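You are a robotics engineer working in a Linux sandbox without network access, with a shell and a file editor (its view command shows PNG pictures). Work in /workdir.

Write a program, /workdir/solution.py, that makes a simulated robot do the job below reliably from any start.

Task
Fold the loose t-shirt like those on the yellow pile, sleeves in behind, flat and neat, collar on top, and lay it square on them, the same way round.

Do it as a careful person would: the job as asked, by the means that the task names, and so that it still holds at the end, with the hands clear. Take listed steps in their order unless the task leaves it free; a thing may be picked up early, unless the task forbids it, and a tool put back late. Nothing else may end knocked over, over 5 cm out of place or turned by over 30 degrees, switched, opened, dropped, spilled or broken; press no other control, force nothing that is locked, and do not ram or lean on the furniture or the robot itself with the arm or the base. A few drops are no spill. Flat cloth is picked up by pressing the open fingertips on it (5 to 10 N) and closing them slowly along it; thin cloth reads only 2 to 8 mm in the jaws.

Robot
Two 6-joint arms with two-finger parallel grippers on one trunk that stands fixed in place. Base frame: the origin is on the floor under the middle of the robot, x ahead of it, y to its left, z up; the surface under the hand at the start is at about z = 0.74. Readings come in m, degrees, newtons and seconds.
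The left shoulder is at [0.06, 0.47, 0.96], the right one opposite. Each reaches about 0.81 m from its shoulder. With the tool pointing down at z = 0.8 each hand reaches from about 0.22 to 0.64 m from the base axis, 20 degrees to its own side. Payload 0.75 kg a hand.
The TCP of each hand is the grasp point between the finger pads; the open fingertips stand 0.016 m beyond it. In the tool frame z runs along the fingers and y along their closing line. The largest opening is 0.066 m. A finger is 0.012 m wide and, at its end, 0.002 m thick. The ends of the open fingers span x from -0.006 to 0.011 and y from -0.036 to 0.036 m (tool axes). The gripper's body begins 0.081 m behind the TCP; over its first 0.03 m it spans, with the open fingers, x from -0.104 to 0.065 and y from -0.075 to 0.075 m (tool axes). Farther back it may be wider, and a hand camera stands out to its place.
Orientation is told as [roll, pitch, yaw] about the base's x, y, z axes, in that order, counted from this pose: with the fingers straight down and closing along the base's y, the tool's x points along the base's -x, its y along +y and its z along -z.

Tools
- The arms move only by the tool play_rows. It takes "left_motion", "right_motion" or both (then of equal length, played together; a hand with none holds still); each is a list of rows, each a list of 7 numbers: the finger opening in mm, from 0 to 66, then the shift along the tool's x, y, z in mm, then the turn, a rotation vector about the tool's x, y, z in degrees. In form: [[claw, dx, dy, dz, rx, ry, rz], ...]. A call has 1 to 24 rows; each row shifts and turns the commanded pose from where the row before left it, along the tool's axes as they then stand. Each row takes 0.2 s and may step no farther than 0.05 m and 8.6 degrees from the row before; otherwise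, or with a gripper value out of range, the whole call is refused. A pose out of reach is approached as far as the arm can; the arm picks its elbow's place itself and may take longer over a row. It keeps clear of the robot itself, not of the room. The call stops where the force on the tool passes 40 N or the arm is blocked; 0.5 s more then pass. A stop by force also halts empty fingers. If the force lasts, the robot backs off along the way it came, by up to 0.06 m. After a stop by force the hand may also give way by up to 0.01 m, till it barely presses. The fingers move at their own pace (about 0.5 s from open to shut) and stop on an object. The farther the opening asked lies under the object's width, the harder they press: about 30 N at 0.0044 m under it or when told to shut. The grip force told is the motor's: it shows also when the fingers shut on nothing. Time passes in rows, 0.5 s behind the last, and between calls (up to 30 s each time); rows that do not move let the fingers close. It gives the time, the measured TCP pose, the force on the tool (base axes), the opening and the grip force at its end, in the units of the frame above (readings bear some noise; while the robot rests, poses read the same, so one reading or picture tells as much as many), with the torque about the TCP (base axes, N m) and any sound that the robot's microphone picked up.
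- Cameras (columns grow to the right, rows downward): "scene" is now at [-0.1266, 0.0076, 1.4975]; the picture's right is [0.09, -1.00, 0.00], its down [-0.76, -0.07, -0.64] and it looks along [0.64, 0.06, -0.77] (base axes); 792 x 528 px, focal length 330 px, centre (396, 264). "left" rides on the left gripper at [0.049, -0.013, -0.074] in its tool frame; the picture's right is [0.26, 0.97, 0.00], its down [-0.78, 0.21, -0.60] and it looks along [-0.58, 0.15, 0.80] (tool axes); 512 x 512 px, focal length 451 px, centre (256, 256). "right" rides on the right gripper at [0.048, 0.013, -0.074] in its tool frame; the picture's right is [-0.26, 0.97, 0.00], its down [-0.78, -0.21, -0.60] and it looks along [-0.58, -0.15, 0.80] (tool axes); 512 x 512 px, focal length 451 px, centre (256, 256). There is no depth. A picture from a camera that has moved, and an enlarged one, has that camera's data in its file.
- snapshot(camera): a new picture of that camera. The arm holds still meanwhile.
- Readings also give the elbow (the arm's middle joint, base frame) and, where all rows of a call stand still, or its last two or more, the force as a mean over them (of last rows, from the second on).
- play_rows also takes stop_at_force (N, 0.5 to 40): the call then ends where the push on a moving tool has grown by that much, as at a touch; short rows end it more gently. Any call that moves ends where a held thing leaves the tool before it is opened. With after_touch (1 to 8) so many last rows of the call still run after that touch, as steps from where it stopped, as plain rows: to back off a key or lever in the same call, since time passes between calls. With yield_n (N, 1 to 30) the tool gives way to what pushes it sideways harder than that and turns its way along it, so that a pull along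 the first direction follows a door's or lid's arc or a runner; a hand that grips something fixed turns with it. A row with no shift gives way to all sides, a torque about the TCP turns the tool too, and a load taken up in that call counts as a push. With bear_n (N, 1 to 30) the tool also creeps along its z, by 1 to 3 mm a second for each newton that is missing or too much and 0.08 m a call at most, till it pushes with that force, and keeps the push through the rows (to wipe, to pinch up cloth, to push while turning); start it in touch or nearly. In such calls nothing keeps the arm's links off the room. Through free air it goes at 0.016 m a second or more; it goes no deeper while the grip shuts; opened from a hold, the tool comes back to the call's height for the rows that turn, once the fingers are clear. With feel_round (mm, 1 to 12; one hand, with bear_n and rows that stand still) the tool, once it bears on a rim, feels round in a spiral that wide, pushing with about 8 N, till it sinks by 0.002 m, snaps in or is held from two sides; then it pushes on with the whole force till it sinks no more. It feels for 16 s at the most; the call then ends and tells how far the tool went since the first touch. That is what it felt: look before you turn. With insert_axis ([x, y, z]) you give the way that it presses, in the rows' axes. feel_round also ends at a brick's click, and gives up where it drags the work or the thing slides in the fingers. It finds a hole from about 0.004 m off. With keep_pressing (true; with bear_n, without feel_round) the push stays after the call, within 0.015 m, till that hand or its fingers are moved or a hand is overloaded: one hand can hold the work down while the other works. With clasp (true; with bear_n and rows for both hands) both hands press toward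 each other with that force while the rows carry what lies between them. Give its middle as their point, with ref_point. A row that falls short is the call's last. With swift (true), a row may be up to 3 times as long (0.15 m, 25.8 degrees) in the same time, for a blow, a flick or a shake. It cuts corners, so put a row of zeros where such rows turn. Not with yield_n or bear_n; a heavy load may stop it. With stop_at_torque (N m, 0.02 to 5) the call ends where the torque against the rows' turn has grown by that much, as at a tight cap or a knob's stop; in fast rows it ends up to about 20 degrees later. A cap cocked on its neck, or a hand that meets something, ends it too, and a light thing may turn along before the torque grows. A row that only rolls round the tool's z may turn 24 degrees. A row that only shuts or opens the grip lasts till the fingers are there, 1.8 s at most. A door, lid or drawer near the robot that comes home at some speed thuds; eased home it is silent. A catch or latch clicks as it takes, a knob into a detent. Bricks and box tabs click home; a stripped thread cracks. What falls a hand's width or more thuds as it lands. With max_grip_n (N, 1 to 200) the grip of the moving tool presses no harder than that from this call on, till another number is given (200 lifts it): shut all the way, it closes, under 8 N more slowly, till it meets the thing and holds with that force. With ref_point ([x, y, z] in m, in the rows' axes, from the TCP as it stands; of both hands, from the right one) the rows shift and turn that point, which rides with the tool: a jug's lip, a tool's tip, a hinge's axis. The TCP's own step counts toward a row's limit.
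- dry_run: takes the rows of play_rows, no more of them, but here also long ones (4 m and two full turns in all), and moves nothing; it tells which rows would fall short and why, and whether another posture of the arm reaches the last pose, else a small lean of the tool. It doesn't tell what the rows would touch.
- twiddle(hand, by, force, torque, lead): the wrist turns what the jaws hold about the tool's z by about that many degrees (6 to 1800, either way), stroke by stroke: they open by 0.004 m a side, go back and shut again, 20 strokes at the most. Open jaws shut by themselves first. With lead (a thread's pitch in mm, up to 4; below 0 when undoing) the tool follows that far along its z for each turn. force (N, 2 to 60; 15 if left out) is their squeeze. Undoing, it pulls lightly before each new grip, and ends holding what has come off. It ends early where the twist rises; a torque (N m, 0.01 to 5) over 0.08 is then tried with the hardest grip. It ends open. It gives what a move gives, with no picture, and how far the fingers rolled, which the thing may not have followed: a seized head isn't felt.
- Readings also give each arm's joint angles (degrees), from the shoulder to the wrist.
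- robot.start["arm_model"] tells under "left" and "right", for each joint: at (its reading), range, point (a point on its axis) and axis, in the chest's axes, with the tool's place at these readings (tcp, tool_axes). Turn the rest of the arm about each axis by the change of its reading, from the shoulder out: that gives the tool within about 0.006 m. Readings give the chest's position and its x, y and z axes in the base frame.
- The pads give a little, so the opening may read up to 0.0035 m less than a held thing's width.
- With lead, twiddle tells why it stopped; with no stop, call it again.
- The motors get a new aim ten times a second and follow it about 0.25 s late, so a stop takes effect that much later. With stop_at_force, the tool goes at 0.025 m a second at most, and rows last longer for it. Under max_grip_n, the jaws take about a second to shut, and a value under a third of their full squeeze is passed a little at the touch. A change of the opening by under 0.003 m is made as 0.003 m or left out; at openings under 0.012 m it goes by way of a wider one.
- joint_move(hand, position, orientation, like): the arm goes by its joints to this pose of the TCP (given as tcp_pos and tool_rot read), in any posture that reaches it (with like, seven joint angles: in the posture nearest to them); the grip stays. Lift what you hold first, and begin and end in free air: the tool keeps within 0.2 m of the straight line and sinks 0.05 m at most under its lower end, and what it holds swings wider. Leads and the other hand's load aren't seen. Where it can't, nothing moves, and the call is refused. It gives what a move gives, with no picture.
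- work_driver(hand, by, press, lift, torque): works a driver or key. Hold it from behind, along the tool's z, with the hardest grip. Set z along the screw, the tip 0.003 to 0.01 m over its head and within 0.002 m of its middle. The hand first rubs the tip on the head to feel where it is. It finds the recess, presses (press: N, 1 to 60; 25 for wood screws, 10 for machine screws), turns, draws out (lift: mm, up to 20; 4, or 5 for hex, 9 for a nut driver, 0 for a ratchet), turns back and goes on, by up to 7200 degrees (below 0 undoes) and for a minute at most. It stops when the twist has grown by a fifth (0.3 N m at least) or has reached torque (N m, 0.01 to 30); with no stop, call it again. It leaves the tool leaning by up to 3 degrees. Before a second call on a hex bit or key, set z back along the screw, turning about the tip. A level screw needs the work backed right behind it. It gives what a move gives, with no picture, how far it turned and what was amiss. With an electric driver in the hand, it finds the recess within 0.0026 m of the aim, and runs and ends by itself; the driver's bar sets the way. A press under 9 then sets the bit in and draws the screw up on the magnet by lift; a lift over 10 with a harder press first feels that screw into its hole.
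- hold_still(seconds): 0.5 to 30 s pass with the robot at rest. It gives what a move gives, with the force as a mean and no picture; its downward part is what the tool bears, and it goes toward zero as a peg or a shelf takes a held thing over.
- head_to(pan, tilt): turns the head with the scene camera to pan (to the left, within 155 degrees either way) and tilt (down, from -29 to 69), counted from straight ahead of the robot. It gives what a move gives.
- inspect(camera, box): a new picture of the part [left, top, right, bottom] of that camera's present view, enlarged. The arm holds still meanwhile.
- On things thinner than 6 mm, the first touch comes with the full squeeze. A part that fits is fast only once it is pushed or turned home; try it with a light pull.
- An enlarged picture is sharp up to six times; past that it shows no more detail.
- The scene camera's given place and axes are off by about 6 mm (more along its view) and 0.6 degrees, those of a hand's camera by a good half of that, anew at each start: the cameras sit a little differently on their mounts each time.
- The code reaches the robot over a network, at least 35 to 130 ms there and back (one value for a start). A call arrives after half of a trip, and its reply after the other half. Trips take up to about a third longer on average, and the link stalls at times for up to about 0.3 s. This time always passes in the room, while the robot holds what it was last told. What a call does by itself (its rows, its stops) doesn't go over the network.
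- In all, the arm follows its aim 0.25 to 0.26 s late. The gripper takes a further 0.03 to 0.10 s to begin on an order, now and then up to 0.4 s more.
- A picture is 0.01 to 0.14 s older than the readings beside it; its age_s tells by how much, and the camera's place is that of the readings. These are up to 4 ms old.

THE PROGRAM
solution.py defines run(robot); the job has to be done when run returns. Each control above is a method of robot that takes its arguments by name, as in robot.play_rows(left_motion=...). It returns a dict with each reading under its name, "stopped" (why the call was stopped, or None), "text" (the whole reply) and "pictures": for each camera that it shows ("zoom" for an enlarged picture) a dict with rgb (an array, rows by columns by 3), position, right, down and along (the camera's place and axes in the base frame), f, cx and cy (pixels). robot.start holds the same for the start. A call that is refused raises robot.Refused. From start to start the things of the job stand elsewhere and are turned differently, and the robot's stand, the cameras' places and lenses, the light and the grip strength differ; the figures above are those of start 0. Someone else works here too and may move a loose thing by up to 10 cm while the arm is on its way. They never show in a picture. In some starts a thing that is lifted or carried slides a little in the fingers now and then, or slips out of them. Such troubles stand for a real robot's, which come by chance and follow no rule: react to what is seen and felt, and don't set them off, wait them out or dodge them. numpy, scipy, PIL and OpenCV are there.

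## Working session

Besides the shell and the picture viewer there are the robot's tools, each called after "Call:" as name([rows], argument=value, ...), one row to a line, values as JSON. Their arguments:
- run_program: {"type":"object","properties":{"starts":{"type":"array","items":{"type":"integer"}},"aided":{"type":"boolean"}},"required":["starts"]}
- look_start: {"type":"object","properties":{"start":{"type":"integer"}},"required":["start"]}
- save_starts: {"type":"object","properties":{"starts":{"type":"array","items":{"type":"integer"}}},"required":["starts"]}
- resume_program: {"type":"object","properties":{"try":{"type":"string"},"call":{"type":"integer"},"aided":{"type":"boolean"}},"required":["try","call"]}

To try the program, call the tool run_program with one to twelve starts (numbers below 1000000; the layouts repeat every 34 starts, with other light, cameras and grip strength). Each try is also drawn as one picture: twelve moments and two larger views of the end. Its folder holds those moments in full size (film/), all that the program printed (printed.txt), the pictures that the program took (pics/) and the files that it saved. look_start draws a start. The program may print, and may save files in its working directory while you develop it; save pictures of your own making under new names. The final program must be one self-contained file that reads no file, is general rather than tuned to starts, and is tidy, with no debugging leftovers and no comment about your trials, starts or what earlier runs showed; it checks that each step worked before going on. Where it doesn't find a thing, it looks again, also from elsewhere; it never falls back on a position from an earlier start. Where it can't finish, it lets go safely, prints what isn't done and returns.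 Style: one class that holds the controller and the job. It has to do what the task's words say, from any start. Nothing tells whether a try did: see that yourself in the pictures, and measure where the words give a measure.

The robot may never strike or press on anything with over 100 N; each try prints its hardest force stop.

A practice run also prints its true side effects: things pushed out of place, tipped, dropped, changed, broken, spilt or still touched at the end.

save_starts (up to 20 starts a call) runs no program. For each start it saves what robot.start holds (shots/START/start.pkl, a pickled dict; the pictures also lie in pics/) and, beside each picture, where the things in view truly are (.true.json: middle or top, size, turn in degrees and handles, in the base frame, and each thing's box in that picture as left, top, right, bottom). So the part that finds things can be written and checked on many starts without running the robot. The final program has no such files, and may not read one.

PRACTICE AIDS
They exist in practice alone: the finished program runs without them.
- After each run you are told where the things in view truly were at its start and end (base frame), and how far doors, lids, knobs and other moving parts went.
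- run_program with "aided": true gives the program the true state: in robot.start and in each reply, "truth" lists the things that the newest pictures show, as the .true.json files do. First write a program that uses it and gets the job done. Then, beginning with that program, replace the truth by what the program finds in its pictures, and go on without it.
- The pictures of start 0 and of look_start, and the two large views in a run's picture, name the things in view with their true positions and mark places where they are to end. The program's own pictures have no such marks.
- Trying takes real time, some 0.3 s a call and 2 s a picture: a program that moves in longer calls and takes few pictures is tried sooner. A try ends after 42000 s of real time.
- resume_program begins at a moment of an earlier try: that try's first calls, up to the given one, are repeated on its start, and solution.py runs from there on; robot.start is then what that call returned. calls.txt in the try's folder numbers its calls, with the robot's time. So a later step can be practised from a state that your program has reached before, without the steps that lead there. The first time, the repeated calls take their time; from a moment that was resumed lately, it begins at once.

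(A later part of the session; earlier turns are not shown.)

Call:
run_program(starts=[0,1,2,3,4,5,6,7,8,9,10,11], aided=true)

```text
start 0: the program ran to its end; ended at 87 s after 50 calls; force stops 0; side effects: kid tee is still touched; picture: runs/007_start0/film.png
truly, at the start (base frame, m): loose t-shirt middle [0.479, 0.049, 0.742], its own corners (two of the hem, then the upper outer ends) [[0.263, -0.138, 0.742], [0.234, 0.194, 0.742], [0.572, 0.31, 0.743], [0.616, -0.193, 0.743]], the middle of its top edge [0.681, 0.066, 0.742], 100% lying open; folded t-shirt middle [0.484, 0.467, 0.792], turned -77.0 degrees; folded t-shirt middle [0.49, 0.464, 0.771], turned -76.0 degrees
truly, at the end (base frame, m): loose t-shirt middle [0.388, 0.037, 0.744], its own corners (two of the hem, then the upper outer ends) [[0.471, -0.197, 0.742], [0.323, -0.178, 0.753], [0.411, 0.158, 0.757], [0.588, 0.13, 0.74]], the middle of its top edge [0.368, 0.233, 0.742], 75% lying open; earphone box middle [0.428, -0.442, 0.748], turned -95.0 degrees; watch strap box middle [0.328, -0.442, 0.748], turned -86.0 degrees; warning tape middle [0.813, -0.182, 0.764], turned -90.0 degrees; warning tape middle [0.803, -0.297, 0.764], turned -90.0 degrees; folded t-shirt middle [0.49, 0.464, 0.771], turned -76.0 degrees; folded t-shirt middle [0.494, 0.473, 0.75], turned -78.0 degrees; folded t-shirt middle [0.484, 0.467, 0.792], turned -77.0 degrees; warning tape middle [0.813, -0.412, 0.764], turned -90.0 degrees; kraft mailer left inner wall middle [0.343, -0.587, 0.741], turned to 0.0 degrees (shut 90.0, open 0.0); stock sign middle [0.788, 0.478, 0.791], turned -90.0 degrees; kraft mailer left wall top middle [0.343, -0.618, 0.741], turned to 0.0 degrees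 (shut 90.0, open 0.0); kraft mailer left back ear middle [0.429, -0.656, 0.741], turned to 0.0 degrees (shut 90.0, open 0.0)
truly, parts that move: kraft mailer left inner wall turns from 90 (shut) to 0 (open) degrees: 0 at the start, 0 to 0 on the way, 0 at the end; kraft mailer left wall top turns from 90 (shut) to 0 (open) degrees: 0 at the start, 0 to 0 on the way, 0 at the end; kraft mailer left back ear turns from 90 (shut) to 0 (open) degrees: 0 at the start, 0 to 0 on the way, 0 at the end

start 1: the program ran to its end; ended at 78 s after 50 calls; force stops 0; side effects: kid tee is still touched; picture: runs/007_start1/film.png
truly, at the start (base frame, m): loose t-shirt middle [0.479, 0.049, 0.742], its own corners (two of the hem, then the upper outer ends) [[0.263, -0.138, 0.742], [0.234, 0.194, 0.742], [0.572, 0.31, 0.743], [0.616, -0.193, 0.743]], the middle of its top edge [0.681, 0.066, 0.742], 100% lying open; folded t-shirt middle [0.481, 0.433, 0.792], turned -86.0 degrees; folded t-shirt middle [0.487, 0.43, 0.771], turned -85.0 degrees; watch strap box middle [0.328, -0.442, 0.748], turned -86.0 degrees; earphone box middle [0.428, -0.442, 0.748], turned -95.0 degrees; folded t-shirt middle [0.493, 0.434, 0.75], turned -88.0 degrees
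truly, at the end (base frame, m): loose t-shirt middle [0.372, 0.054, 0.745], its own corners (two of the hem, then the upper outer ends) [[0.489, -0.152, 0.742], [0.311, -0.168, 0.759], [0.418, 0.15, 0.754], [0.577, 0.178, 0.741]], the middle of its top edge [0.326, 0.256, 0.742], 76% lying open; folded t-shirt middle [0.487, 0.43, 0.771], turned -85.0 degrees; folded t-shirt middle [0.493, 0.434, 0.75], turned -88.0 degrees; folded t-shirt middle [0.481, 0.433, 0.792], turned -86.0 degrees; earphone box middle [0.428, -0.442, 0.748], turned -95.0 degrees; warning tape middle [0.813, -0.182, 0.764], turned -90.0 degrees; watch strap box middle [0.328, -0.442, 0.748], turned -86.0 degrees; warning tape middle [0.803, -0.297, 0.764], turned -90.0 degrees; stock sign middle [0.788, 0.478, 0.791], turned -90.0 degrees; warning tape middle [0.813, -0.412, 0.764], turned -90.0 degrees
truly, parts that move: kraft mailer left inner wall turns from 90 (shut) to 0 (open) degrees: 0 at the start, 0 to 0 on the way, 0 at the end; kraft mailer left wall top turns from 90 (shut) to 0 (open) degrees: 0 at the start, 0 to 0 on the way, 0 at the end

start 2: the program ran to its end; ended at 180 s after 94 calls; force stops 0; side effects: none; picture: runs/007_start2/film.png
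truly, at the start (base frame, m): loose t-shirt middle [0.479, 0.049, 0.742], its own corners (two of the hem, then the upper outer ends) [[0.263, -0.138, 0.742], [0.234, 0.194, 0.742], [0.572, 0.31, 0.743], [0.616, -0.193, 0.743]], the middle of its top edge [0.681, 0.066, 0.742], 100% lying open; folded t-shirt middle [0.478, 0.44, 0.792], turned -89.0 degrees; folded t-shirt middle [0.485, 0.434, 0.771], turned -88.0 degrees; watch strap box middle [0.328, -0.442, 0.748], turned -86.0 degrees; earphone box middle [0.428, -0.442, 0.748], turned -95.0 degrees; folded t-shirt middle [0.487, 0.438, 0.75], turned -91.0 degrees
truly, at the end (base frame, m): loose t-shirt middle [0.399, 0.464, 0.806], its own corners (two of the hem, then the upper outer ends) [[0.445, 0.554, 0.756], [0.485, 0.36, 0.779], [0.459, 0.497, 0.816], [0.451, 0.442, 0.807]], the middle of its top edge [0.514, 0.493, 0.804], 32% lying open; folded t-shirt middle [0.457, 0.456, 0.792], turned -85.0 degrees; watch strap box middle [0.328, -0.442, 0.748], turned -86.0 degrees; folded t-shirt middle [0.464, 0.455, 0.771], turned -84.0 degrees; earphone box middle [0.428, -0.442, 0.748], turned -95.0 degrees; folded t-shirt middle [0.468, 0.454, 0.75], turned -87.0 degrees; kraft mailer left inner wall middle [0.343, -0.587, 0.741], turned to 0.0 degrees (shut 90.0, open 0.0); kraft mailer left wall top middle [0.343, -0.618, 0.741], turned to 0.0 degrees (shut 90.0, open 0.0)
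truly, parts that move: kraft mailer left inner wall turns from 90 (shut) to 0 (open) degrees: 0 at the start, 0 to 0 on the way, 0 at the end; kraft mailer left wall top turns from 90 (shut) to 0 (open) degrees: 0 at the start, 0 to 0 on the way, 0 at the end; kraft mailer left outer wall turns from 90 (shut) to 0 (open) degrees: -0 at the start, -0 to -0 on the way, -0 at the end; kraft mailer left front ear turns from 90 (shut) to 0 (open) degrees: -0 at the start, -0 to -0 on the way, -0 at the end; kraft mailer left back ear turns from 90 (shut) to 0 (open) degrees: 0 at the start, 0 to 0 on the way, 0 at the end

start 3: the program ran to its end; ended at 85 s after 56 calls; force stops 0; side effects: kid tee is still touched; picture: runs/007_start3/film.png
truly, at the start (base frame, m): loose t-shirt middle [0.479, 0.049, 0.742], its own corners (two of the hem, then the upper outer ends) [[0.263, -0.138, 0.742], [0.234, 0.194, 0.742], [0.572, 0.31, 0.743], [0.616, -0.193, 0.743]], the middle of its top edge [0.681, 0.066, 0.742], 100% lying open; folded t-shirt middle [0.472, 0.479, 0.792], turned -103.0 degrees; folded t-shirt middle [0.473, 0.466, 0.771], turned -102.0 degrees
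truly, at the end (base frame, m): loose t-shirt middle [0.413, 0.042, 0.744], its own corners (two of the hem, then the upper outer ends) [[0.509, -0.196, 0.742], [0.332, -0.17, 0.754], [0.465, 0.148, 0.753], [0.622, 0.141, 0.741]], the middle of its top edge [0.4, 0.241, 0.742], 75% lying open; earphone box middle [0.428, -0.442, 0.748], turned -95.0 degrees; watch strap box middle [0.328, -0.442, 0.748], turned -86.0 degrees; warning tape middle [0.803, -0.297, 0.764], turned -90.0 degrees; warning tape middle [0.813, -0.182, 0.764], turned -90.0 degrees; folded t-shirt middle [0.473, 0.466, 0.771], turned -102.0 degrees; folded t-shirt middle [0.48, 0.472, 0.75], turned -105.0 degrees; folded t-shirt middle [0.472, 0.479, 0.792], turned -103.0 degrees; warning tape middle [0.813, -0.412, 0.764], turned -90.0 degrees; stock sign middle [0.788, 0.478, 0.791], turned -90.0 degrees; kraft mailer left inner wall middle [0.343, -0.587, 0.741], turned to 0.0 degrees (shut 90.0, open 0.0); kraft mailer left wall top middle [0.343, -0.618, 0.741], turned to 0.0 degrees (shut 90.0, open 0.0); kraft mailer left back ear middle [0.429, -0.656, 0.741], turned to 0.0 degrees (shut 90.0, open 0.0)
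truly, parts that move: kraft mailer left inner wall turns from 90 (shut) to 0 (open) degrees: 0 at the start, 0 to 0 on the way, 0 at the end; kraft mailer left wall top turns from 90 (shut) to 0 (open) degrees: 0 at the start, 0 to 0 on the way, 0 at the end; kraft mailer left back ear turns from 90 (shut) to 0 (open) degrees: 0 at the start, 0 to 0 on the way, 0 at the end

start 4: the program ran to its end; ended at 83 s after 50 calls; force stops 0; side effects: kid tee is still touched; picture: runs/007_start4/film.png
truly, at the start (base frame, m): loose t-shirt middle [0.479, 0.049, 0.742], its own corners (two of the hem, then the upper outer ends) [[0.263, -0.138, 0.742], [0.234, 0.194, 0.742], [0.572, 0.31, 0.743], [0.616, -0.193, 0.743]], the middle of its top edge [0.681, 0.066, 0.742], 100% lying open; folded t-shirt middle [0.431, 0.459, 0.792], turned -110.0 degrees; folded t-shirt middle [0.431, 0.45, 0.771], turned -108.0 degrees; folded t-shirt middle [0.438, 0.456, 0.75], turned -111.0 degrees
truly, at the end (base frame, m): loose t-shirt middle [0.404, 0.052, 0.744], its own corners (two of the hem, then the upper outer ends) [[0.495, -0.17, 0.741], [0.329, -0.168, 0.757], [0.454, 0.152, 0.756], [0.612, 0.166, 0.742]], the middle of its top edge [0.375, 0.254, 0.742], 74% lying open; earphone box middle [0.428, -0.442, 0.748], turned -95.0 degrees; watch strap box middle [0.328, -0.442, 0.748], turned -86.0 degrees; warning tape middle [0.813, -0.182, 0.764], turned -90.0 degrees; folded t-shirt middle [0.431, 0.45, 0.771], turned -108.0 degrees; folded t-shirt middle [0.438, 0.456, 0.75], turned -111.0 degrees; folded t-shirt middle [0.431, 0.459, 0.792], turned -110.0 degrees; warning tape middle [0.803, -0.297, 0.764], turned -90.0 degrees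; stock sign middle [0.788, 0.478, 0.791], turned -90.0 degrees; warning tape middle [0.813, -0.412, 0.764], turned -90.0 degrees; kraft mailer left inner wall middle [0.343, -0.587, 0.741], turned to 0.0 degrees (shut 90.0, open 0.0)
truly, parts that move: kraft mailer left inner wall turns from 90 (shut) to 0 (open) degrees: 0 at the start, 0 to 0 on the way, 0 at the end; kraft mailer left wall top turns from 90 (shut) to 0 (open) degrees: 0 at the start, 0 to 0 on the way, 0 at the end

start 5: the program ran to its end; ended at 162 s after 96 calls; force stops 0; side effects: none; picture: runs/007_start5/film.png
truly, at the start (base frame, m): loose t-shirt middle [0.479, 0.049, 0.742], its own corners (two of the hem, then the upper outer ends) [[0.263, -0.138, 0.742], [0.234, 0.194, 0.742], [0.572, 0.31, 0.743], [0.616, -0.193, 0.743]], the middle of its top edge [0.681, 0.066, 0.742], 100% lying open; watch strap box middle [0.328, -0.442, 0.748], turned -86.0 degrees; folded t-shirt middle [0.441, 0.445, 0.792], turned -90.0 degrees; earphone box middle [0.428, -0.442, 0.748], turned -95.0 degrees; folded t-shirt middle [0.448, 0.439, 0.771], turned -89.0 degrees
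truly, at the end (base frame, m): loose t-shirt middle [0.377, 0.459, 0.807], its own corners (two of the hem, then the upper outer ends) [[0.471, 0.543, 0.812], [0.455, 0.359, 0.788], [0.406, 0.511, 0.824], [0.378, 0.387, 0.811]], the middle of its top edge [0.499, 0.473, 0.804], 28% lying open; folded t-shirt middle [0.452, 0.459, 0.792], turned -85.0 degrees; folded t-shirt middle [0.458, 0.457, 0.771], turned -85.0 degrees; watch strap box middle [0.328, -0.442, 0.748], turned -86.0 degrees; folded t-shirt middle [0.463, 0.458, 0.75], turned -87.0 degrees; earphone box middle [0.428, -0.442, 0.748], turned -95.0 degrees; kraft mailer left inner wall middle [0.343, -0.587, 0.741], turned to 0.0 degrees (shut 90.0, open 0.0)
truly, parts that move: kraft mailer left inner wall turns from 90 (shut) to 0 (open) degrees: 0 at the start, 0 to 0 on the way, 0 at the end; kraft mailer left wall top turns from 90 (shut) to 0 (open) degrees: 0 at the start, 0 to 0 on the way, 0 at the end; kraft mailer left outer wall turns from 90 (shut) to 0 (open) degrees: -0 at the start, -0 to -0 on the way, -0 at the end; kraft mailer left front ear turns from 90 (shut) to 0 (open) degrees: -0 at the start, -0 to -0 on the way, -0 at the end; kraft mailer left back ear turns from 90 (shut) to 0 (open) degrees: 0 at the start, 0 to 0 on the way, 0 at the end

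start 6: the program ran to its end; ended at 87 s after 53 calls; force stops 0; side effects: kid tee is still touched; picture: runs/007_start6/film.png
truly, at the start (base frame, m): loose t-shirt middle [0.479, 0.049, 0.742], its own corners (two of the hem, then the upper outer ends) [[0.263, -0.138, 0.742], [0.234, 0.194, 0.742], [0.572, 0.31, 0.743], [0.616, -0.193, 0.743]], the middle of its top edge [0.681, 0.066, 0.742], 100% lying open; folded t-shirt middle [0.506, 0.451, 0.792], turned -89.0 degrees; folded t-shirt middle [0.513, 0.446, 0.771], turned -88.0 degrees; folded t-shirt middle [0.516, 0.45, 0.75], turned -90.0 degrees; watch strap box middle [0.328, -0.442, 0.748], turned -86.0 degrees; earphone box middle [0.428, -0.442, 0.748], turned -95.0 degrees
truly, at the end (base frame, m): loose t-shirt middle [0.405, 0.023, 0.744], its own corners (two of the hem, then the upper outer ends) [[0.506, -0.205, 0.75], [0.34, -0.194, 0.756], [0.437, 0.141, 0.759], [0.612, 0.136, 0.741]], the middle of its top edge [0.378, 0.221, 0.742], 76% lying open; earphone box middle [0.428, -0.442, 0.748], turned -95.0 degrees; watch strap box middle [0.328, -0.442, 0.748], turned -86.0 degrees; warning tape middle [0.813, -0.182, 0.764], turned -90.0 degrees; folded t-shirt middle [0.513, 0.446, 0.771], turned -88.0 degrees; warning tape middle [0.803, -0.297, 0.764], turned -90.0 degrees; folded t-shirt middle [0.516, 0.45, 0.75], turned -90.0 degrees; folded t-shirt middle [0.506, 0.451, 0.792], turned -89.0 degrees; warning tape middle [0.813, -0.412, 0.764], turned -90.0 degrees; stock sign middle [0.788, 0.478, 0.791], turned -90.0 degrees; kraft mailer left inner wall middle [0.343, -0.587, 0.741], turned to 0.0 degrees (shut 90.0, open 0.0); kraft mailer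 left wall top middle [0.343, -0.618, 0.741], turned to 0.0 degrees (shut 90.0, open 0.0)
truly, parts that move: kraft mailer left inner wall turns from 90 (shut) to 0 (open) degrees: 0 at the start, 0 to 0 on the way, 0 at the end; kraft mailer left wall top turns from 90 (shut) to 0 (open) degrees: 0 at the start, 0 to 0 on the way, 0 at the end

start 7: the program ran to its end; ended at 74 s after 50 calls; force stops 0; side effects: kid tee is still touched; picture: runs/007_start7/film.png
truly, at the start (base frame, m): loose t-shirt middle [0.479, 0.049, 0.742], its own corners (two of the hem, then the upper outer ends) [[0.263, -0.137, 0.742], [0.234, 0.194, 0.742], [0.572, 0.31, 0.743], [0.616, -0.193, 0.743]], the middle of its top edge [0.681, 0.066, 0.742], 100% lying open; folded t-shirt middle [0.507, 0.448, 0.792], turned -90.0 degrees; folded t-shirt middle [0.513, 0.441, 0.771], turned -89.0 degrees; folded t-shirt middle [0.516, 0.445, 0.75], turned -92.0 degrees; earphone box middle [0.428, -0.442, 0.748], turned -95.0 degrees; watch strap box middle [0.328, -0.442, 0.748], turned -86.0 degrees
truly, at the end (base frame, m): loose t-shirt middle [0.397, 0.048, 0.745], its own corners (two of the hem, then the upper outer ends) [[0.483, -0.175, 0.741], [0.33, -0.17, 0.758], [0.463, 0.138, 0.757], [0.589, 0.166, 0.741]], the middle of its top edge [0.369, 0.251, 0.742], 72% lying open; earphone box middle [0.428, -0.442, 0.748], turned -95.0 degrees; folded t-shirt middle [0.513, 0.441, 0.771], turned -89.0 degrees; folded t-shirt middle [0.516, 0.445, 0.75], turned -92.0 degrees; folded t-shirt middle [0.507, 0.448, 0.792], turned -90.0 degrees; watch strap box middle [0.328, -0.442, 0.748], turned -86.0 degrees; warning tape middle [0.813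, -0.182, 0.764], turned -90.0 degrees; warning tape middle [0.803, -0.297, 0.764], turned -90.0 degrees; stock sign middle [0.788, 0.478, 0.791], turned -90.0 degrees; warning tape middle [0.813, -0.412, 0.764], turned -90.0 degrees; kraft mailer left inner wall middle [0.343, -0.587, 0.741], turned to 0.0 degrees (shut 90.0, open 0.0)
truly, parts that move: kraft mailer left inner wall turns from 90 (shut) to 0 (open) degrees: 0 at the start, 0 to 0 on the way, 0 at the end; kraft mailer left wall top turns from 90 (shut) to 0 (open) degrees: 0 at the start, 0 to 0 on the way, 0 at the end

start 8: the program ran to its end; ended at 115 s after 69 calls; force stops 0; side effects: kid tee is still touched; picture: runs/007_start8/film.png
truly, at the start (base frame, m): loose t-shirt middle [0.479, 0.049, 0.742], its own corners (two of the hem, then the upper outer ends) [[0.263, -0.137, 0.742], [0.234, 0.194, 0.742], [0.572, 0.31, 0.743], [0.616, -0.193, 0.743]], the middle of its top edge [0.681, 0.066, 0.742], 100% lying open; folded t-shirt middle [0.478, 0.449, 0.792], turned -75.0 degrees; folded t-shirt middle [0.484, 0.445, 0.771], turned -74.0 degrees; folded t-shirt middle [0.488, 0.455, 0.75], turned -77.0 degrees; earphone box middle [0.428, -0.442, 0.748], turned -95.0 degrees; watch strap box middle [0.328, -0.442, 0.748], turned -86.0 degrees
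truly, at the end (base frame, m): loose t-shirt middle [0.455, -0.101, 0.746], its own corners (two of the hem, then the upper outer ends) [[0.629, 0.018, 0.76], [0.675, -0.049, 0.755], [0.345, -0.097, 0.747], [0.364, -0.182, 0.754]], the middle of its top edge [0.272, -0.185, 0.742], 55% lying open; warning tape middle [0.813, -0.182, 0.764], turned -90.0 degrees; warning tape middle [0.803, -0.297, 0.764], turned -90.0 degrees; warning tape middle [0.813, -0.412, 0.764], turned -90.0 degrees; folded t-shirt middle [0.484, 0.445, 0.771], turned -74.0 degrees; folded t-shirt middle [0.488, 0.455, 0.75], turned -77.0 degrees; folded t-shirt middle [0.478, 0.449, 0.792], turned -75.0 degrees; earphone box middle [0.428, -0.442, 0.748], turned -95.0 degrees; stock sign middle [0.788, 0.478, 0.791], turned -90.0 degrees
truly, parts that move: kraft mailer left inner wall turns from 90 (shut) to 0 (open) degrees: 0 at the start, 0 to 0 on the way, 0 at the end; kraft mailer left wall top turns from 90 (shut) to 0 (open) degrees: 0 at the start, 0 to 0 on the way, 0 at the end

start 9: the program ran to its end; ended at 71 s after 56 calls; force stops 0; side effects: kid tee is still touched; picture: runs/007_start9/film.png
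truly, at the start (base frame, m): loose t-shirt middle [0.479, 0.049, 0.742], its own corners (two of the hem, then the upper outer ends) [[0.263, -0.138, 0.742], [0.234, 0.194, 0.742], [0.572, 0.31, 0.743], [0.616, -0.193, 0.743]], the middle of its top edge [0.681, 0.066, 0.742], 100% lying open; folded t-shirt middle [0.433, 0.446, 0.792], turned -80.0 degrees; folded t-shirt middle [0.44, 0.445, 0.771], turned -79.0 degrees; folded t-shirt middle [0.444, 0.452, 0.75], turned -81.0 degrees
truly, at the end (base frame, m): loose t-shirt middle [0.426, 0.03, 0.744], its own corners (two of the hem, then the upper outer ends) [[0.506, -0.216, 0.742], [0.334, -0.179, 0.756], [0.478, 0.139, 0.756], [0.656, 0.11, 0.742]], the middle of its top edge [0.422, 0.229, 0.742], 76% lying open; earphone box middle [0.428, -0.442, 0.748], turned -95.0 degrees; watch strap box middle [0.328, -0.442, 0.748], turned -86.0 degrees; warning tape middle [0.803, -0.297, 0.764], turned -90.0 degrees; warning tape middle [0.813, -0.182, 0.764], turned -90.0 degrees; warning tape middle [0.813, -0.412, 0.764], turned -90.0 degrees; folded t-shirt middle [0.44, 0.445, 0.771], turned -79.0 degrees; folded t-shirt middle [0.444, 0.452, 0.75], turned -81.0 degrees; folded t-shirt middle [0.433, 0.446, 0.792], turned -80.0 degrees; stock sign middle [0.788, 0.478, 0.791], turned -90.0 degrees; kraft mailer left inner wall middle [0.343, -0.587, 0.741], turned to 0.0 degrees (shut 90.0, open 0.0); kraft mailer left wall top middle [0.343, -0.618, 0.741], turned to 0.0 degrees (shut 90.0, open 0.0); kraft mailer left back ear middle [0.429, -0.656, 0.741], turned to 0.0 degrees (shut 90.0, open 0.0); kraft mailer left lid wing middle [0.518, -0.669, 0.741], turned to 0.0 degrees (shut 90.0, open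 0.0); kraft mailer left outer wall middle [0.343, -0.65, 0.741], turned to -0.0 degrees (shut 90.0, open 0.0)
truly, parts that move: kraft mailer left inner wall turns from 90 (shut) to 0 (open) degrees: 0 at the start, 0 to 0 on the way, 0 at the end; kraft mailer left wall top turns from 90 (shut) to 0 (open) degrees: 0 at the start, 0 to 0 on the way, 0 at the end; kraft mailer left back ear turns from 90 (shut) to 0 (open) degrees: 0 at the start, 0 to 0 on the way, 0 at the end; kraft mailer left lid wing turns from 90 (shut) to 0 (open) degrees: 0 at the start, 0 to 0 on the way, 0 at the end; kraft mailer left outer wall turns from 90 (shut) to 0 (open) degrees: -0 at the start, -0 to -0 on the way, -0 at the end

start 10: the program ran to its end; ended at 167 s after 90 calls; force stops 0; side effects: none; picture: runs/007_start10/film.png
truly, at the start (base frame, m): loose t-shirt middle [0.479, 0.049, 0.742], its own corners (two of the hem, then the upper outer ends) [[0.263, -0.138, 0.742], [0.234, 0.194, 0.742], [0.572, 0.31, 0.743], [0.616, -0.193, 0.743]], the middle of its top edge [0.681, 0.066, 0.742], 100% lying open; folded t-shirt middle [0.405, 0.447, 0.792], turned -65.0 degrees; folded t-shirt middle [0.411, 0.438, 0.771], turned -64.0 degrees; folded t-shirt middle [0.413, 0.447, 0.75], turned -67.0 degrees; watch strap box middle [0.328, -0.442, 0.748], turned -86.0 degrees
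truly, at the end (base frame, m): loose t-shirt middle [0.356, 0.428, 0.8], its own corners (two of the hem, then the upper outer ends) [[0.381, 0.563, 0.747], [0.484, 0.365, 0.761], [0.348, 0.48, 0.811], [0.406, 0.398, 0.807]], the middle of its top edge [0.451, 0.486, 0.804], 28% lying open; folded t-shirt middle [0.426, 0.454, 0.792], turned -64.0 degrees; folded t-shirt middle [0.432, 0.446, 0.771], turned -63.0 degrees; watch strap box middle [0.328, -0.442, 0.748], turned -86.0 degrees; earphone box middle [0.428, -0.442, 0.748], turned -95.0 degrees; kraft mailer left inner wall middle [0.343, -0.587, 0.741], turned to 0.0 degrees (shut 90.0, open 0.0); kraft mailer left wall top middle [0.343, -0.618, 0.741], turned to 0.0 degrees (shut 90.0, open 0.0)
truly, parts that move: kraft mailer left inner wall turns from 90 (shut) to 0 (open) degrees: 0 at the start, 0 to 0 on the way, 0 at the end; kraft mailer left wall top turns from 90 (shut) to 0 (open) degrees: 0 at the start, 0 to 0 on the way, 0 at the end; kraft mailer left outer wall turns from 90 (shut) to 0 (open) degrees: -0 at the start, -0 to -0 on the way, -0 at the end; kraft mailer left front ear turns from 90 (shut) to 0 (open) degrees: -0 at the start, -0 to -0 on the way, -0 at the end; kraft mailer left back ear turns from 90 (shut) to 0 (open) degrees: 0 at the start, 0 to 0 on the way, 0 at the end

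start 11: the program ran to its end; ended at 204 s after 102 calls; force stops 0; side effects: none; picture: runs/007_start11/film.png
truly, at the start (base frame, m): loose t-shirt middle [0.479, 0.049, 0.742], its own corners (two of the hem, then the upper outer ends) [[0.263, -0.137, 0.742], [0.234, 0.194, 0.742], [0.572, 0.31, 0.743], [0.616, -0.193, 0.743]], the middle of its top edge [0.681, 0.066, 0.742], 100% lying open; watch strap box middle [0.328, -0.442, 0.748], turned -86.0 degrees; earphone box middle [0.428, -0.442, 0.748], turned -95.0 degrees
truly, at the end (base frame, m): loose t-shirt middle [0.427, 0.499, 0.816], its own corners (two of the hem, then the upper outer ends) [[0.504, 0.581, 0.814], [0.504, 0.387, 0.813], [0.489, 0.504, 0.812], [0.444, 0.426, 0.811]], the middle of its top edge [0.556, 0.491, 0.804], 29% lying open; folded t-shirt middle [0.463, 0.494, 0.792], turned -90.0 degrees; folded t-shirt middle [0.469, 0.489, 0.771], turned -89.0 degrees; watch strap box middle [0.328, -0.442, 0.748], turned -86.0 degrees; folded t-shirt middle [0.471, 0.492, 0.75], turned -90.0 degrees; earphone box middle [0.428, -0.442, 0.748], turned -95.0 degrees; kraft mailer left inner wall middle [0.343, -0.587, 0.741], turned to 0.0 degrees (shut 90.0, open 0.0)
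truly, parts that move: kraft mailer left inner wall turns from 90 (shut) to 0 (open) degrees: 0 at the start, 0 to 0 on the way, 0 at the end; kraft mailer left wall top turns from 90 (shut) to 0 (open) degrees: 0 at the start, 0 to 0 on the way, 0 at the end; kraft mailer left outer wall turns from 90 (shut) to 0 (open) degrees: -0 at the start, -0 to -0 on the way, -0 at the end; kraft mailer left front ear turns from 90 (shut) to 0 (open) degrees: -0 at the start, -0 to -0 on the way, -0 at the end; kraft mailer left back ear turns from 90 (shut) to 0 (open) degrees: 0 at the start, 0 to 0 on the way, 0 at the end
```

```bash
cd /workdir/dev; cat ../runs/007_start0/log.txt | grep -v piles | cut -c1-260; python3 show.py a.png 6 260 ortho '007_start*/v*_turned' '007_start*/v1[0-9]_side'
```

```text
start 0 0.0 0.018 0.008 (0.03, 0.038) (0.03, 0.038) 0.435 ('u', 0.03, 0.038)
  #1 n=7 l:[0.281 0.489 1.042] e=[ 1 -1 -3] F=[5 1 2] g=38.1 r:[ 0.3   -0.298  1.034] e=[ 0  2 -1] F=[4 4 2] g=38.1  
== v01 start call=4 t=2 real=10
   truth {'centre': [0.479, 0.049, 0.742], 'corners': [[0.234, 0.194, 0.742], [0.263, -0.138, 0.742], [0.616, -0.193, 0.743], [0.572, 0.31, 0.743]], 'top_z': 0.748, 'own_corners': [[0.263, -0.138, 0.742], [0.234, 0.194, 0.742], [0.572, 0.31, 0.743], [0.616, -0
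pile [ 0.482  0.457 11.915] [0.179 0.165 0.066] 0.003128305728402881
  #5 n=13 l:[0.577 0.147 0.766] e=[-1  1  5] F=[ 2 -1  1] g=29.0 r:[ 0.374 -0.055  0.766] e=[ 0 -2  5] F=[-4 -6  1] g=29.0  
mount left [[ 1.14  -2.983]]
mount right [[-0.506  0.361]]
  #8 n=23 l:[0.419 0.145 0.783] e=[ -4   5 -18] F=[ 0  1 -3] g=29.0 r:[ 0.596 -0.085  0.772] e=[ -7  -5 -29] F=[-2 -1 -3] g=29.0  
  #9 n=10 l:[0.28  0.488 1.037] e=[ 0 -2 -8] F=[ 1  0 -3] g=38.1 r:[ 0.303 -0.299  1.031] e=[ 3  1 -4] F=[4 4 1] g=38.1  
== v04 turned call=10 t=15 real=186
   truth {'centre': [0.512, 0.021, 0.744], 'corners': [[0.262, 0.143, 0.743], [0.356, -0.197, 0.742], [0.686, -0.189, 0.742], [0.584, 0.209, 0.742]], 'top_z': 0.771, 'own_corners': [[0.686, -0.189, 0.742], [0.356, -0.197, 0.742], [0.27, 0.153, 0.742], [0.745, 
track [-0.01   0.002] -0.75 0.5445544554455446
  #11 n=15 l:[0.276 0.135 0.767] e=[-1 -1  6] F=[-1  2  2] g=38.1 r:[ 0.374 -0.183  0.769] e=[4 3 8] F=[0 1 2] g=38.1  
aim left 73 [-6.4 10. ] [-6.4 10. ] 2.25 1.0
aim right 67 [-3.3 -8.8] [-3.3 -8.8] 2.61 1.0
  #14 n=5 l:[0.271 0.145 0.74 ] e=[ 2 -6  9] F=[ 0 -1  6] g=38.1 r:[ 0.367 -0.192  0.741] e=[ 3  6 10] F=[ 1  0 10] g=38.1  
pressed left [0.025 1.431]
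pressed right [-1.757 -2.437]
  #17 n=7 l:[0.272 0.145 0.741] e=[ 4 -6 10] F=[ 2 -2 12] g=2.8 r:[ 0.368 -0.191  0.742] e=[ 5  7 11] F=[-1 -1  9] g=2.4  
  #20 n=14 l:[0.53  0.146 0.762] e=[-2 -2  3] F=[-8  6  1] g=2.4 r:[ 0.455 -0.188  0.763] e=[-5  2  4] F=[-5 -4  2] g=2.4  
== v11 held call=21 t=42 real=925
   truth {'centre': [0.527, 0.016, 0.746], 'corners': [[0.41, 0.211, 0.748], [0.423, -0.207, 0.753], [0.671, -0.193, 0.742], [0.673, 0.126, 0.741]], 'top_z': 0.778, 'own_corners': [[0.671, -0.193, 0.742], [0.455, -0.183, 0.769], [0.525, 0.154, 0.766], [0.737, 
  #22 n=6 l:[0.534 0.149 0.813] e=[ -7   0 -26] F=[ 0  1 -2] g=25.5 r:[ 0.462 -0.191  0.821] e=[ -6  -2 -18] F=[-1  0 -2] g=26.2  
  #23 n=11 l:[0.279 0.49  1.04 ] e=[-1  0 -5] F=[4 0 2] g=38.5 r:[ 0.304 -0.3    1.032] e=[ 4  0 -3] F=[6 4 1] g=36.4  
== v12 side call=24 t=48 real=1000
   truth {'centre': [0.528, 0.016, 0.746], 'corners': [[0.41, 0.211, 0.748], [0.421, -0.206, 0.753], [0.671, -0.193, 0.742], [0.673, 0.126, 0.741]], 'top_z': 0.769, 'own_corners': [[0.671, -0.193, 0.742], [0.484, -0.192, 0.754], [0.542, 0.137, 0.761], [0.737, 
track [0.02  0.005] -0.36 0.41237113402061853
  #25 n=11 l:[0.487 0.198 0.773] e=[-3  2  4] F=[-5  4  2] g=29.4 r:[ 0.504 -0.129  0.774] e=[-2 -1  5] F=[-8 -7  1] g=30.4  
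  #26 n=14 l:[0.322 0.218 0.796] e=[ -3   3 -13] F=[-2  1 -4] g=29.4 r:[ 0.332 -0.116  0.794] e=[ -3  -6 -15] F=[ 1 -1 -3] g=30.4  
  #27 n=8 l:[0.279 0.488 1.037] e=[-1 -2 -8] F=[ 0 -2 -2] g=38.5 r:[ 0.302 -0.301  1.026] e=[ 2 -1 -9] F=[ 0  1 -3] g=36.4  
== v13 nearer call=28 t=57 real=1118
   truth {'centre': [0.374, 0.039, 0.745], 'corners': [[0.247, -0.178, 0.753], [0.496, -0.194, 0.742], [0.595, 0.136, 0.741], [0.25, 0.221, 0.747]], 'top_z': 0.763, 'own_corners': [[0.496, -0.194, 0.742], [0.312, -0.171, 0.753], [0.393, 0.167, 0.758], [0.595, 
track [-0.013  0.028] 2.25 0.7319587628865979
  #29 n=14 l:[0.591 0.128 0.767] e=[ 3 -1  6] F=[-5  3  3] g=38.5 r:[ 0.493 -0.206  0.77 ] e=[3 4 9] F=[1 2 2] g=36.4  
aim left 65 [-1.   -1.75] [-7.4  8.3] -7.5 0.94
aim right 41 [-3.5 -0.1] [-6.8 -8.9] 0.36 1.0
  #32 n=5 l:[0.588 0.128 0.742] e=[ 4 -2 11] F=[-2  2  6] g=38.5 r:[ 0.488 -0.208  0.743] e=[ 6  4 12] F=[ 2 -1  8] g=36.4  
pressed left [-0.     0.345]
pressed right [-0.14   2.344]
  #35 n=7 l:[0.588 0.125 0.741] e=[ 4 -5 10] F=[0 0 6] g=1.8 r:[ 0.487 -0.204  0.743] e=[ 4  8 12] F=[-2  0 10] g=0.0  
  #38 n=2 r:[ 0.479 -0.212  0.747] e=[ -8  -2 -14] F=[-2 -2 -3] g=38.1  
aim right 83 [-2.34 -0.48] [-9.1 -9.4] -1.44 0.93
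  #40 n=5 r:[ 0.486 -0.208  0.743] e=[ 6  5 12] F=[ 3  0 14] g=38.1  
pressed right [-1.018  2.649]
  #42 n=7 r:[ 0.485 -0.206  0.742] e=[ 5  7 11] F=[ 1  1 10] g=0.0  
  #44 n=2 r:[ 0.476 -0.215  0.745] e=[ -8  -4 -16] F=[-1 -2 -3] g=38.1  
aim right 65 [-7.5 -1.2] [-16.6 -10.6] -4.5 0.91
  #46 n=5 r:[ 0.479 -0.211  0.743] e=[ 6  3 12] F=[ 3  0 13] g=38.1  
pressed right [0.781 1.907]
  #48 n=7 r:[ 0.476 -0.206  0.742] e=[ 3  8 11] F=[-1  1 10] g=0.0  
  #50 n=2 r:[ 0.469 -0.214  0.746] e=[ -8  -3 -15] F=[-1 -2 -3] g=38.1  
Traceback (most recent call last):
  File "solution.py", line 707, in run
    try: job.work()
         ~~~~~~~~^^
  File "solution.py", line 642, in work
    self.fold_sides()
    ~~~~~~~~~~~~~~~^^
  File "solution.py", line 535, in fold_sides
    self.fold_side(frame, -1)
    ~~~~~~~~~~~~~~^^^^^^^^^^^
  File "solution.py", line 513, in fold_side
    self.pinch(bites)
    ~~~~~~~~~~^^^^^^^
  File "solution.py", line 485, in pinch
    raise Unfinished("the fingers got no hold of the cloth")
<run_path>.Unfinished: the fingers got no hold of the cloth
```

View /workdir/view/a.png

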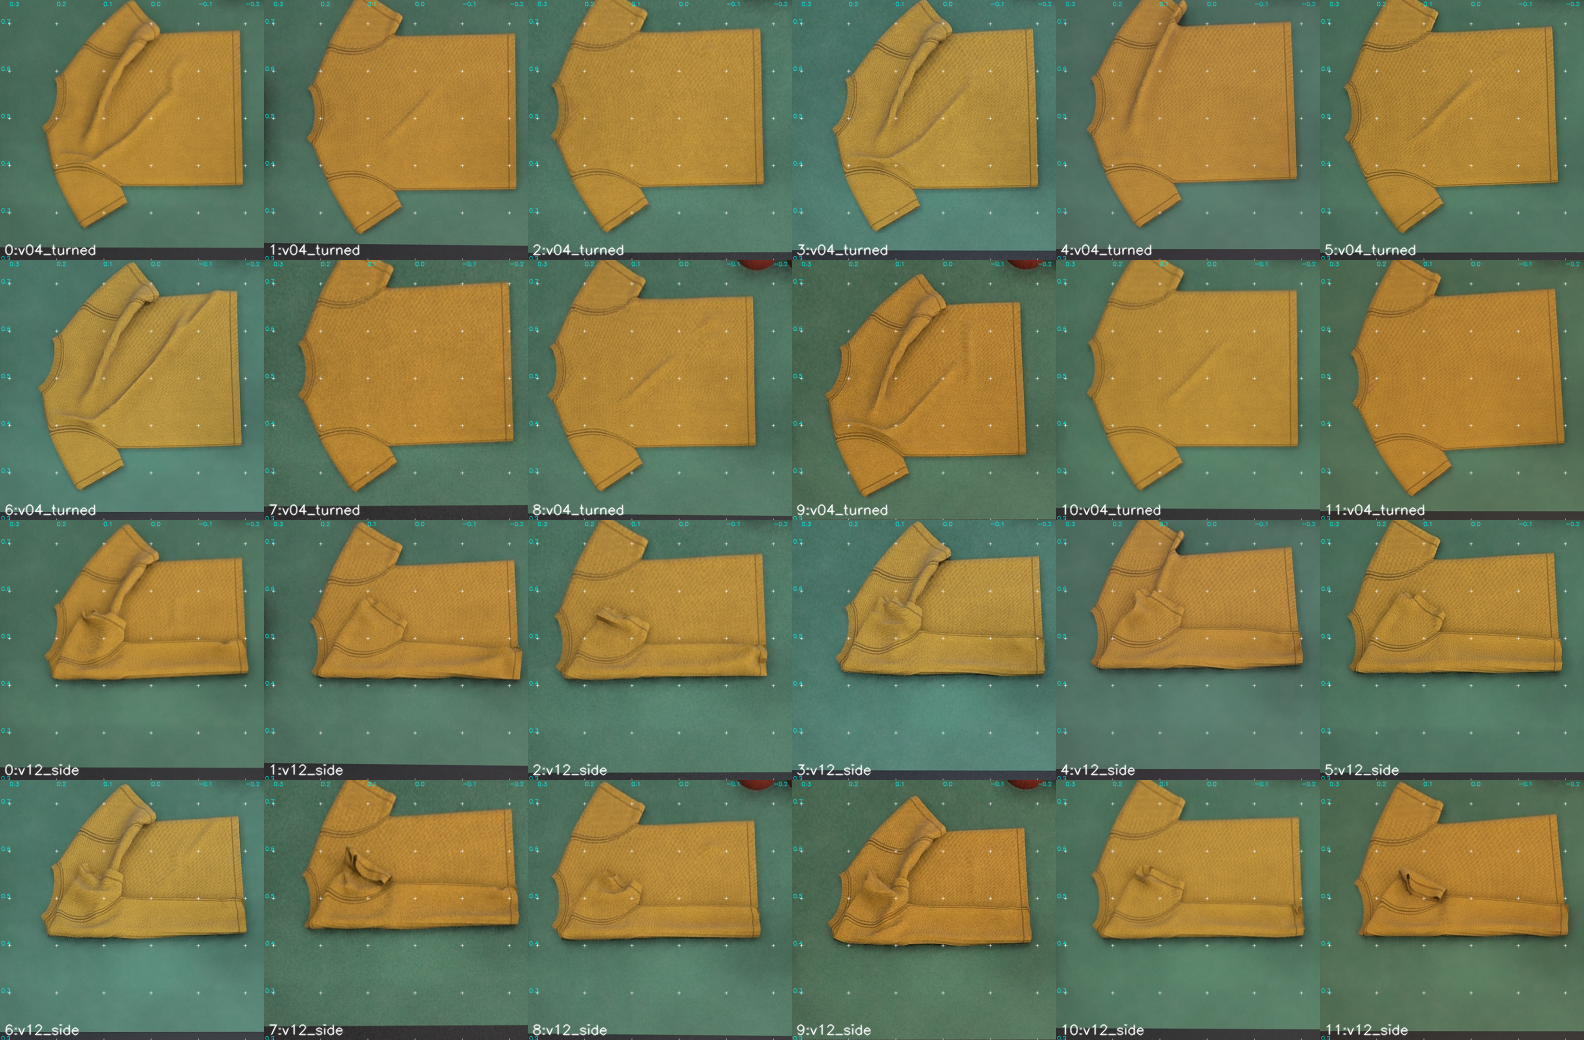

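```bash
cd /workdir/dev; for s in 0 1 2 3 4 5 6 7 8 9 10 11; do echo "-- $s"; awk '/nearer/{f=1} f' ../runs/007_start$s/log.txt | grep -E 'n=7 |pressed' | grep -v '^  #[0-9]* n=7 l.*g=38' | head -9 | cut -c1-170; done; python3 show.py a.png 6 260 raw '007_start[0147]/v1[579]_*right' '007_start[25]/v1[579]_*right' '007_start[14]/v2[0-2]_*right'
```

```text
-- 0
pressed left [-0.     0.345]
pressed right [-0.14   2.344]
  #35 n=7 l:[0.588 0.125 0.741] e=[ 4 -5 10] F=[0 0 6] g=1.8 r:[ 0.487 -0.204  0.743] e=[ 4  8 12] F=[-2  0 10] g=0.0  
pressed right [-1.018  2.649]
  #42 n=7 r:[ 0.485 -0.206  0.742] e=[ 5  7 11] F=[ 1  1 10] g=0.0  
pressed right [0.781 1.907]
  #48 n=7 r:[ 0.476 -0.206  0.742] e=[ 3  8 11] F=[-1  1 10] g=0.0  
-- 1
pressed left [-3.1 -0.8]
pressed right [ 0.689 -0.053]
  #35 n=7 l:[0.568 0.18  0.745] e=[ 1 -3 14] F=[-5  2  2] g=0.0 r:[ 0.484 -0.157  0.743] e=[ 4  5 12] F=[-2 -2  8] g=2.0  
pressed left [-1.583  1.11 ]
  #42 n=7 l:[0.573 0.174 0.748] e=[ 2 -2 17] F=[0 0 0] g=0.0  
pressed left [-1.178  1.777]
  #48 n=7 l:[0.573 0.173 0.745] e=[ 1 -1 14] F=[-1  1  1] g=0.0  
-- 2
pressed left [-1.887 -0.19 ]
pressed right [-2.488  0.062]
  #35 n=7 l:[0.585 0.147 0.742] e=[ 3 -6 11] F=[ 3 -2 10] g=2.0 r:[ 0.497 -0.189  0.741] e=[ 3  6 10] F=[-2  0  7] g=2.5  
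pressed left [0.77  0.349]
pressed right [-1.493 -1.341]
  #54 n=7 l:[0.621 0.029 0.746] e=[ 3 -5 14] F=[-3  2  6] g=2.5 r:[ 0.671 -0.12   0.741] e=[1 5 9] F=[-1  0  6] g=2.2  
pressed left [-1.245 -0.655]
pressed right [-0.408  2.644]
-- 3
pressed left [ 1.982 -0.974]
pressed right [-3.5  1.5]
  #35 n=7 l:[0.589 0.128 0.744] e=[ 5 -5 13] F=[-4  3  7] g=0.0 r:[ 0.491 -0.202  0.74 ] e=[2 7 9] F=[-6 -2  9] g=0.0  
pressed left [-0.9 -3.2]
pressed right [-4.7 -1. ]
  #44 n=7 l:[0.601 0.133 0.744] e=[ 6 -6 13] F=[-3  1  8] g=0.0 r:[ 0.491 -0.212  0.74 ] e=[2 6 9] F=[-6 -4 13] g=0.0  
pressed left [-1.6   -2.923]
pressed right [-3.9 -1.1]
  #53 n=7 l:[0.605 0.139 0.744] e=[ 2 -7 13] F=[-1  0  8] g=0.0 r:[ 0.489 -0.221  0.74 ] e=[3 4 9] F=[ 0  0 11] g=0.0  
-- 4
pressed left [-0.434  0.059]
pressed right [-2.139  2.309]
  #35 n=7 l:[0.578 0.167 0.741] e=[ 3 -6 10] F=[-5  2  5] g=0.0 r:[ 0.484 -0.17   0.744] e=[ 4  8 13] F=[-4 -1 11] g=1.8  
pressed left [-2.    -1.837]
  #42 n=7 l:[0.589 0.165 0.741] e=[ 2 -6 10] F=[ 3 -2 10] g=0.0  
pressed left [-1.329 -1.186]
  #48 n=7 l:[0.595 0.165 0.741] e=[ 3 -5 10] F=[-1  0  7] g=0.0  
-- 5
pressed left [-1.641 -0.772]
pressed right [-0.35  -0.657]
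  #35 n=7 l:[0.578 0.155 0.739] e=[ 1 -7  8] F=[-2  0  8] g=0.0 r:[ 0.492 -0.188  0.74 ] e=[2 5 9] F=[0 0 9] g=1.9  
pressed left [-2.127  0.203]
  #42 n=7 l:[0.583 0.151 0.738] e=[ 1 -6  7] F=[-4  2  8] g=1.7  
pressed left [ 1.211 -0.346]
pressed right [-2.89  -1.538]
pressed left [-3.2  1.8]
pressed right [-2.32   2.567]
-- 6
pressed left [0.486 1.086]
pressed right [-3.5  2.7]
  #35 n=7 l:[0.595 0.125 0.742] e=[ 4 -3 11] F=[ 1 -1  7] g=0.0 r:[ 0.496 -0.206  0.743] e=[ 4  7 12] F=[1 1 8] g=0.0  
pressed left [-1.463 -1.247]
pressed right [-3.3  3.3]
  #44 n=7 l:[0.598 0.128 0.742] e=[ 3 -5 11] F=[ 2 -2  8] g=0.0 r:[ 0.495 -0.215  0.743] e=[ 4  9 12] F=[1 2 9] g=1.3  
pressed left [-1.885 -1.158]
  #51 n=7 l:[0.599 0.135 0.742] e=[ 3 -4 11] F=[-2  1  8] g=0.0  
-- 7
pressed left [1.923 0.537]
pressed right [-0.805  0.669]
  #35 n=7 l:[0.573 0.168 0.742] e=[ 5 -5 11] F=[ 4 -3 12] g=0.0 r:[ 0.48  -0.178  0.742] e=[ 4  3 11] F=[-3 -2  5] g=1.8  
pressed left [0.345 0.859]
  #42 n=7 l:[0.575 0.166 0.742] e=[ 5 -4 11] F=[-3  1  9] g=0.0  
pressed left [-0.297 -0.834]
  #48 n=7 l:[0.581 0.165 0.742] e=[ 4 -4 11] F=[ 2 -2 10] g=0.0  
-- 8
pressed left [-1.424 -0.533]
pressed right [-0.426  0.757]
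  #35 n=7 l:[0.605 0.144 0.743] e=[ 2 -6 12] F=[-1 -1 10] g=2.1 r:[ 0.528 -0.187  0.742] e=[ 4  5 11] F=[-3 -1  5] g=2.3  
pressed left [1.6 3.2]
pressed right [ 0.3 -3.4]
  #54 n=7 l:[0.622 0.054 0.752] e=[ 0  0 19] F=[ 3 -4  1] g=2.7 r:[ 0.698 -0.094  0.776] e=[ 2  0 43] F=[1 0 4] g=0.0  
pressed right [-3.3 -1.7]
  #61 n=7 r:[ 0.694 -0.095  0.775] e=[ 1  3 43] F=[0 2 4] g=0.0  
pressed right [-1.6 -4.1]
-- 9
pressed left [-2.1 -5. ]
pressed right [-3.1  0.7]
  #35 n=7 l:[0.611 0.111 0.742] e=[ 2 -9 11] F=[-1  0  7] g=0.0 r:[ 0.516 -0.225  0.74 ] e=[8 0 9] F=[ 6 -2 10] g=0.0  
pressed left [-1.9 -3.7]
pressed right [-2.947 -2.418]
  #44 n=7 l:[0.612 0.116 0.742] e=[ 3 -8 11] F=[ 0 -1  7] g=0.0 r:[ 0.506 -0.231  0.74 ] e=[ 7 -4  9] F=[ 3 -4  9] g=0.0  
pressed left [-0.2 -4.5]
pressed right [-5.2 -2.4]
  #53 n=7 l:[0.638 0.116 0.743] e=[ 3 -8 12] F=[-4  0  6] g=0.0 r:[ 0.502 -0.235  0.74 ] e=[ 6 -3  9] F=[ 3 -5  8] g=0.0  
-- 10
pressed left [-1.15  -0.685]
pressed right [-3.1  2.4]
  #35 n=7 l:[0.582 0.155 0.744] e=[ 5 -4 13] F=[ 2 -2 10] g=2.5 r:[ 0.499 -0.172  0.741] e=[ 4  7 10] F=[ 3  1 10] g=2.4  
pressed left [-3.8 -1.5]
pressed right [-4.1  3.3]
  #54 n=7 l:[0.629 0.026 0.748] e=[ 3 -8 16] F=[-2  2  7] g=3.5 r:[ 0.675 -0.107  0.743] e=[ 1  8 11] F=[-2  0  8] g=3.4  
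pressed left [ 0.471 -2.888]
pressed right [-0.8  3.3]
-- 11
pressed left [0.21  0.176]
pressed right [-2.704  0.828]
  #35 n=7 l:[0.584 0.157 0.74 ] e=[ 4 -5  9] F=[ 1 -1  6] g=0.0 r:[ 0.492 -0.182  0.742] e=[ 4  6 11] F=[ 3  3 12] g=2.4  
pressed left [-3.  -3.4]
  #42 n=7 l:[0.581 0.162 0.74 ] e=[ 3 -7  9] F=[0 0 7] g=0.0  
pressed left [-2.8 -3.3]
  #48 n=7 l:[0.578 0.168 0.74 ] e=[ 4 -6  9] F=[ 1  0 11] g=3.0  
pressed left [2.97  0.076]
pressed right [-3.6  3.1]
```

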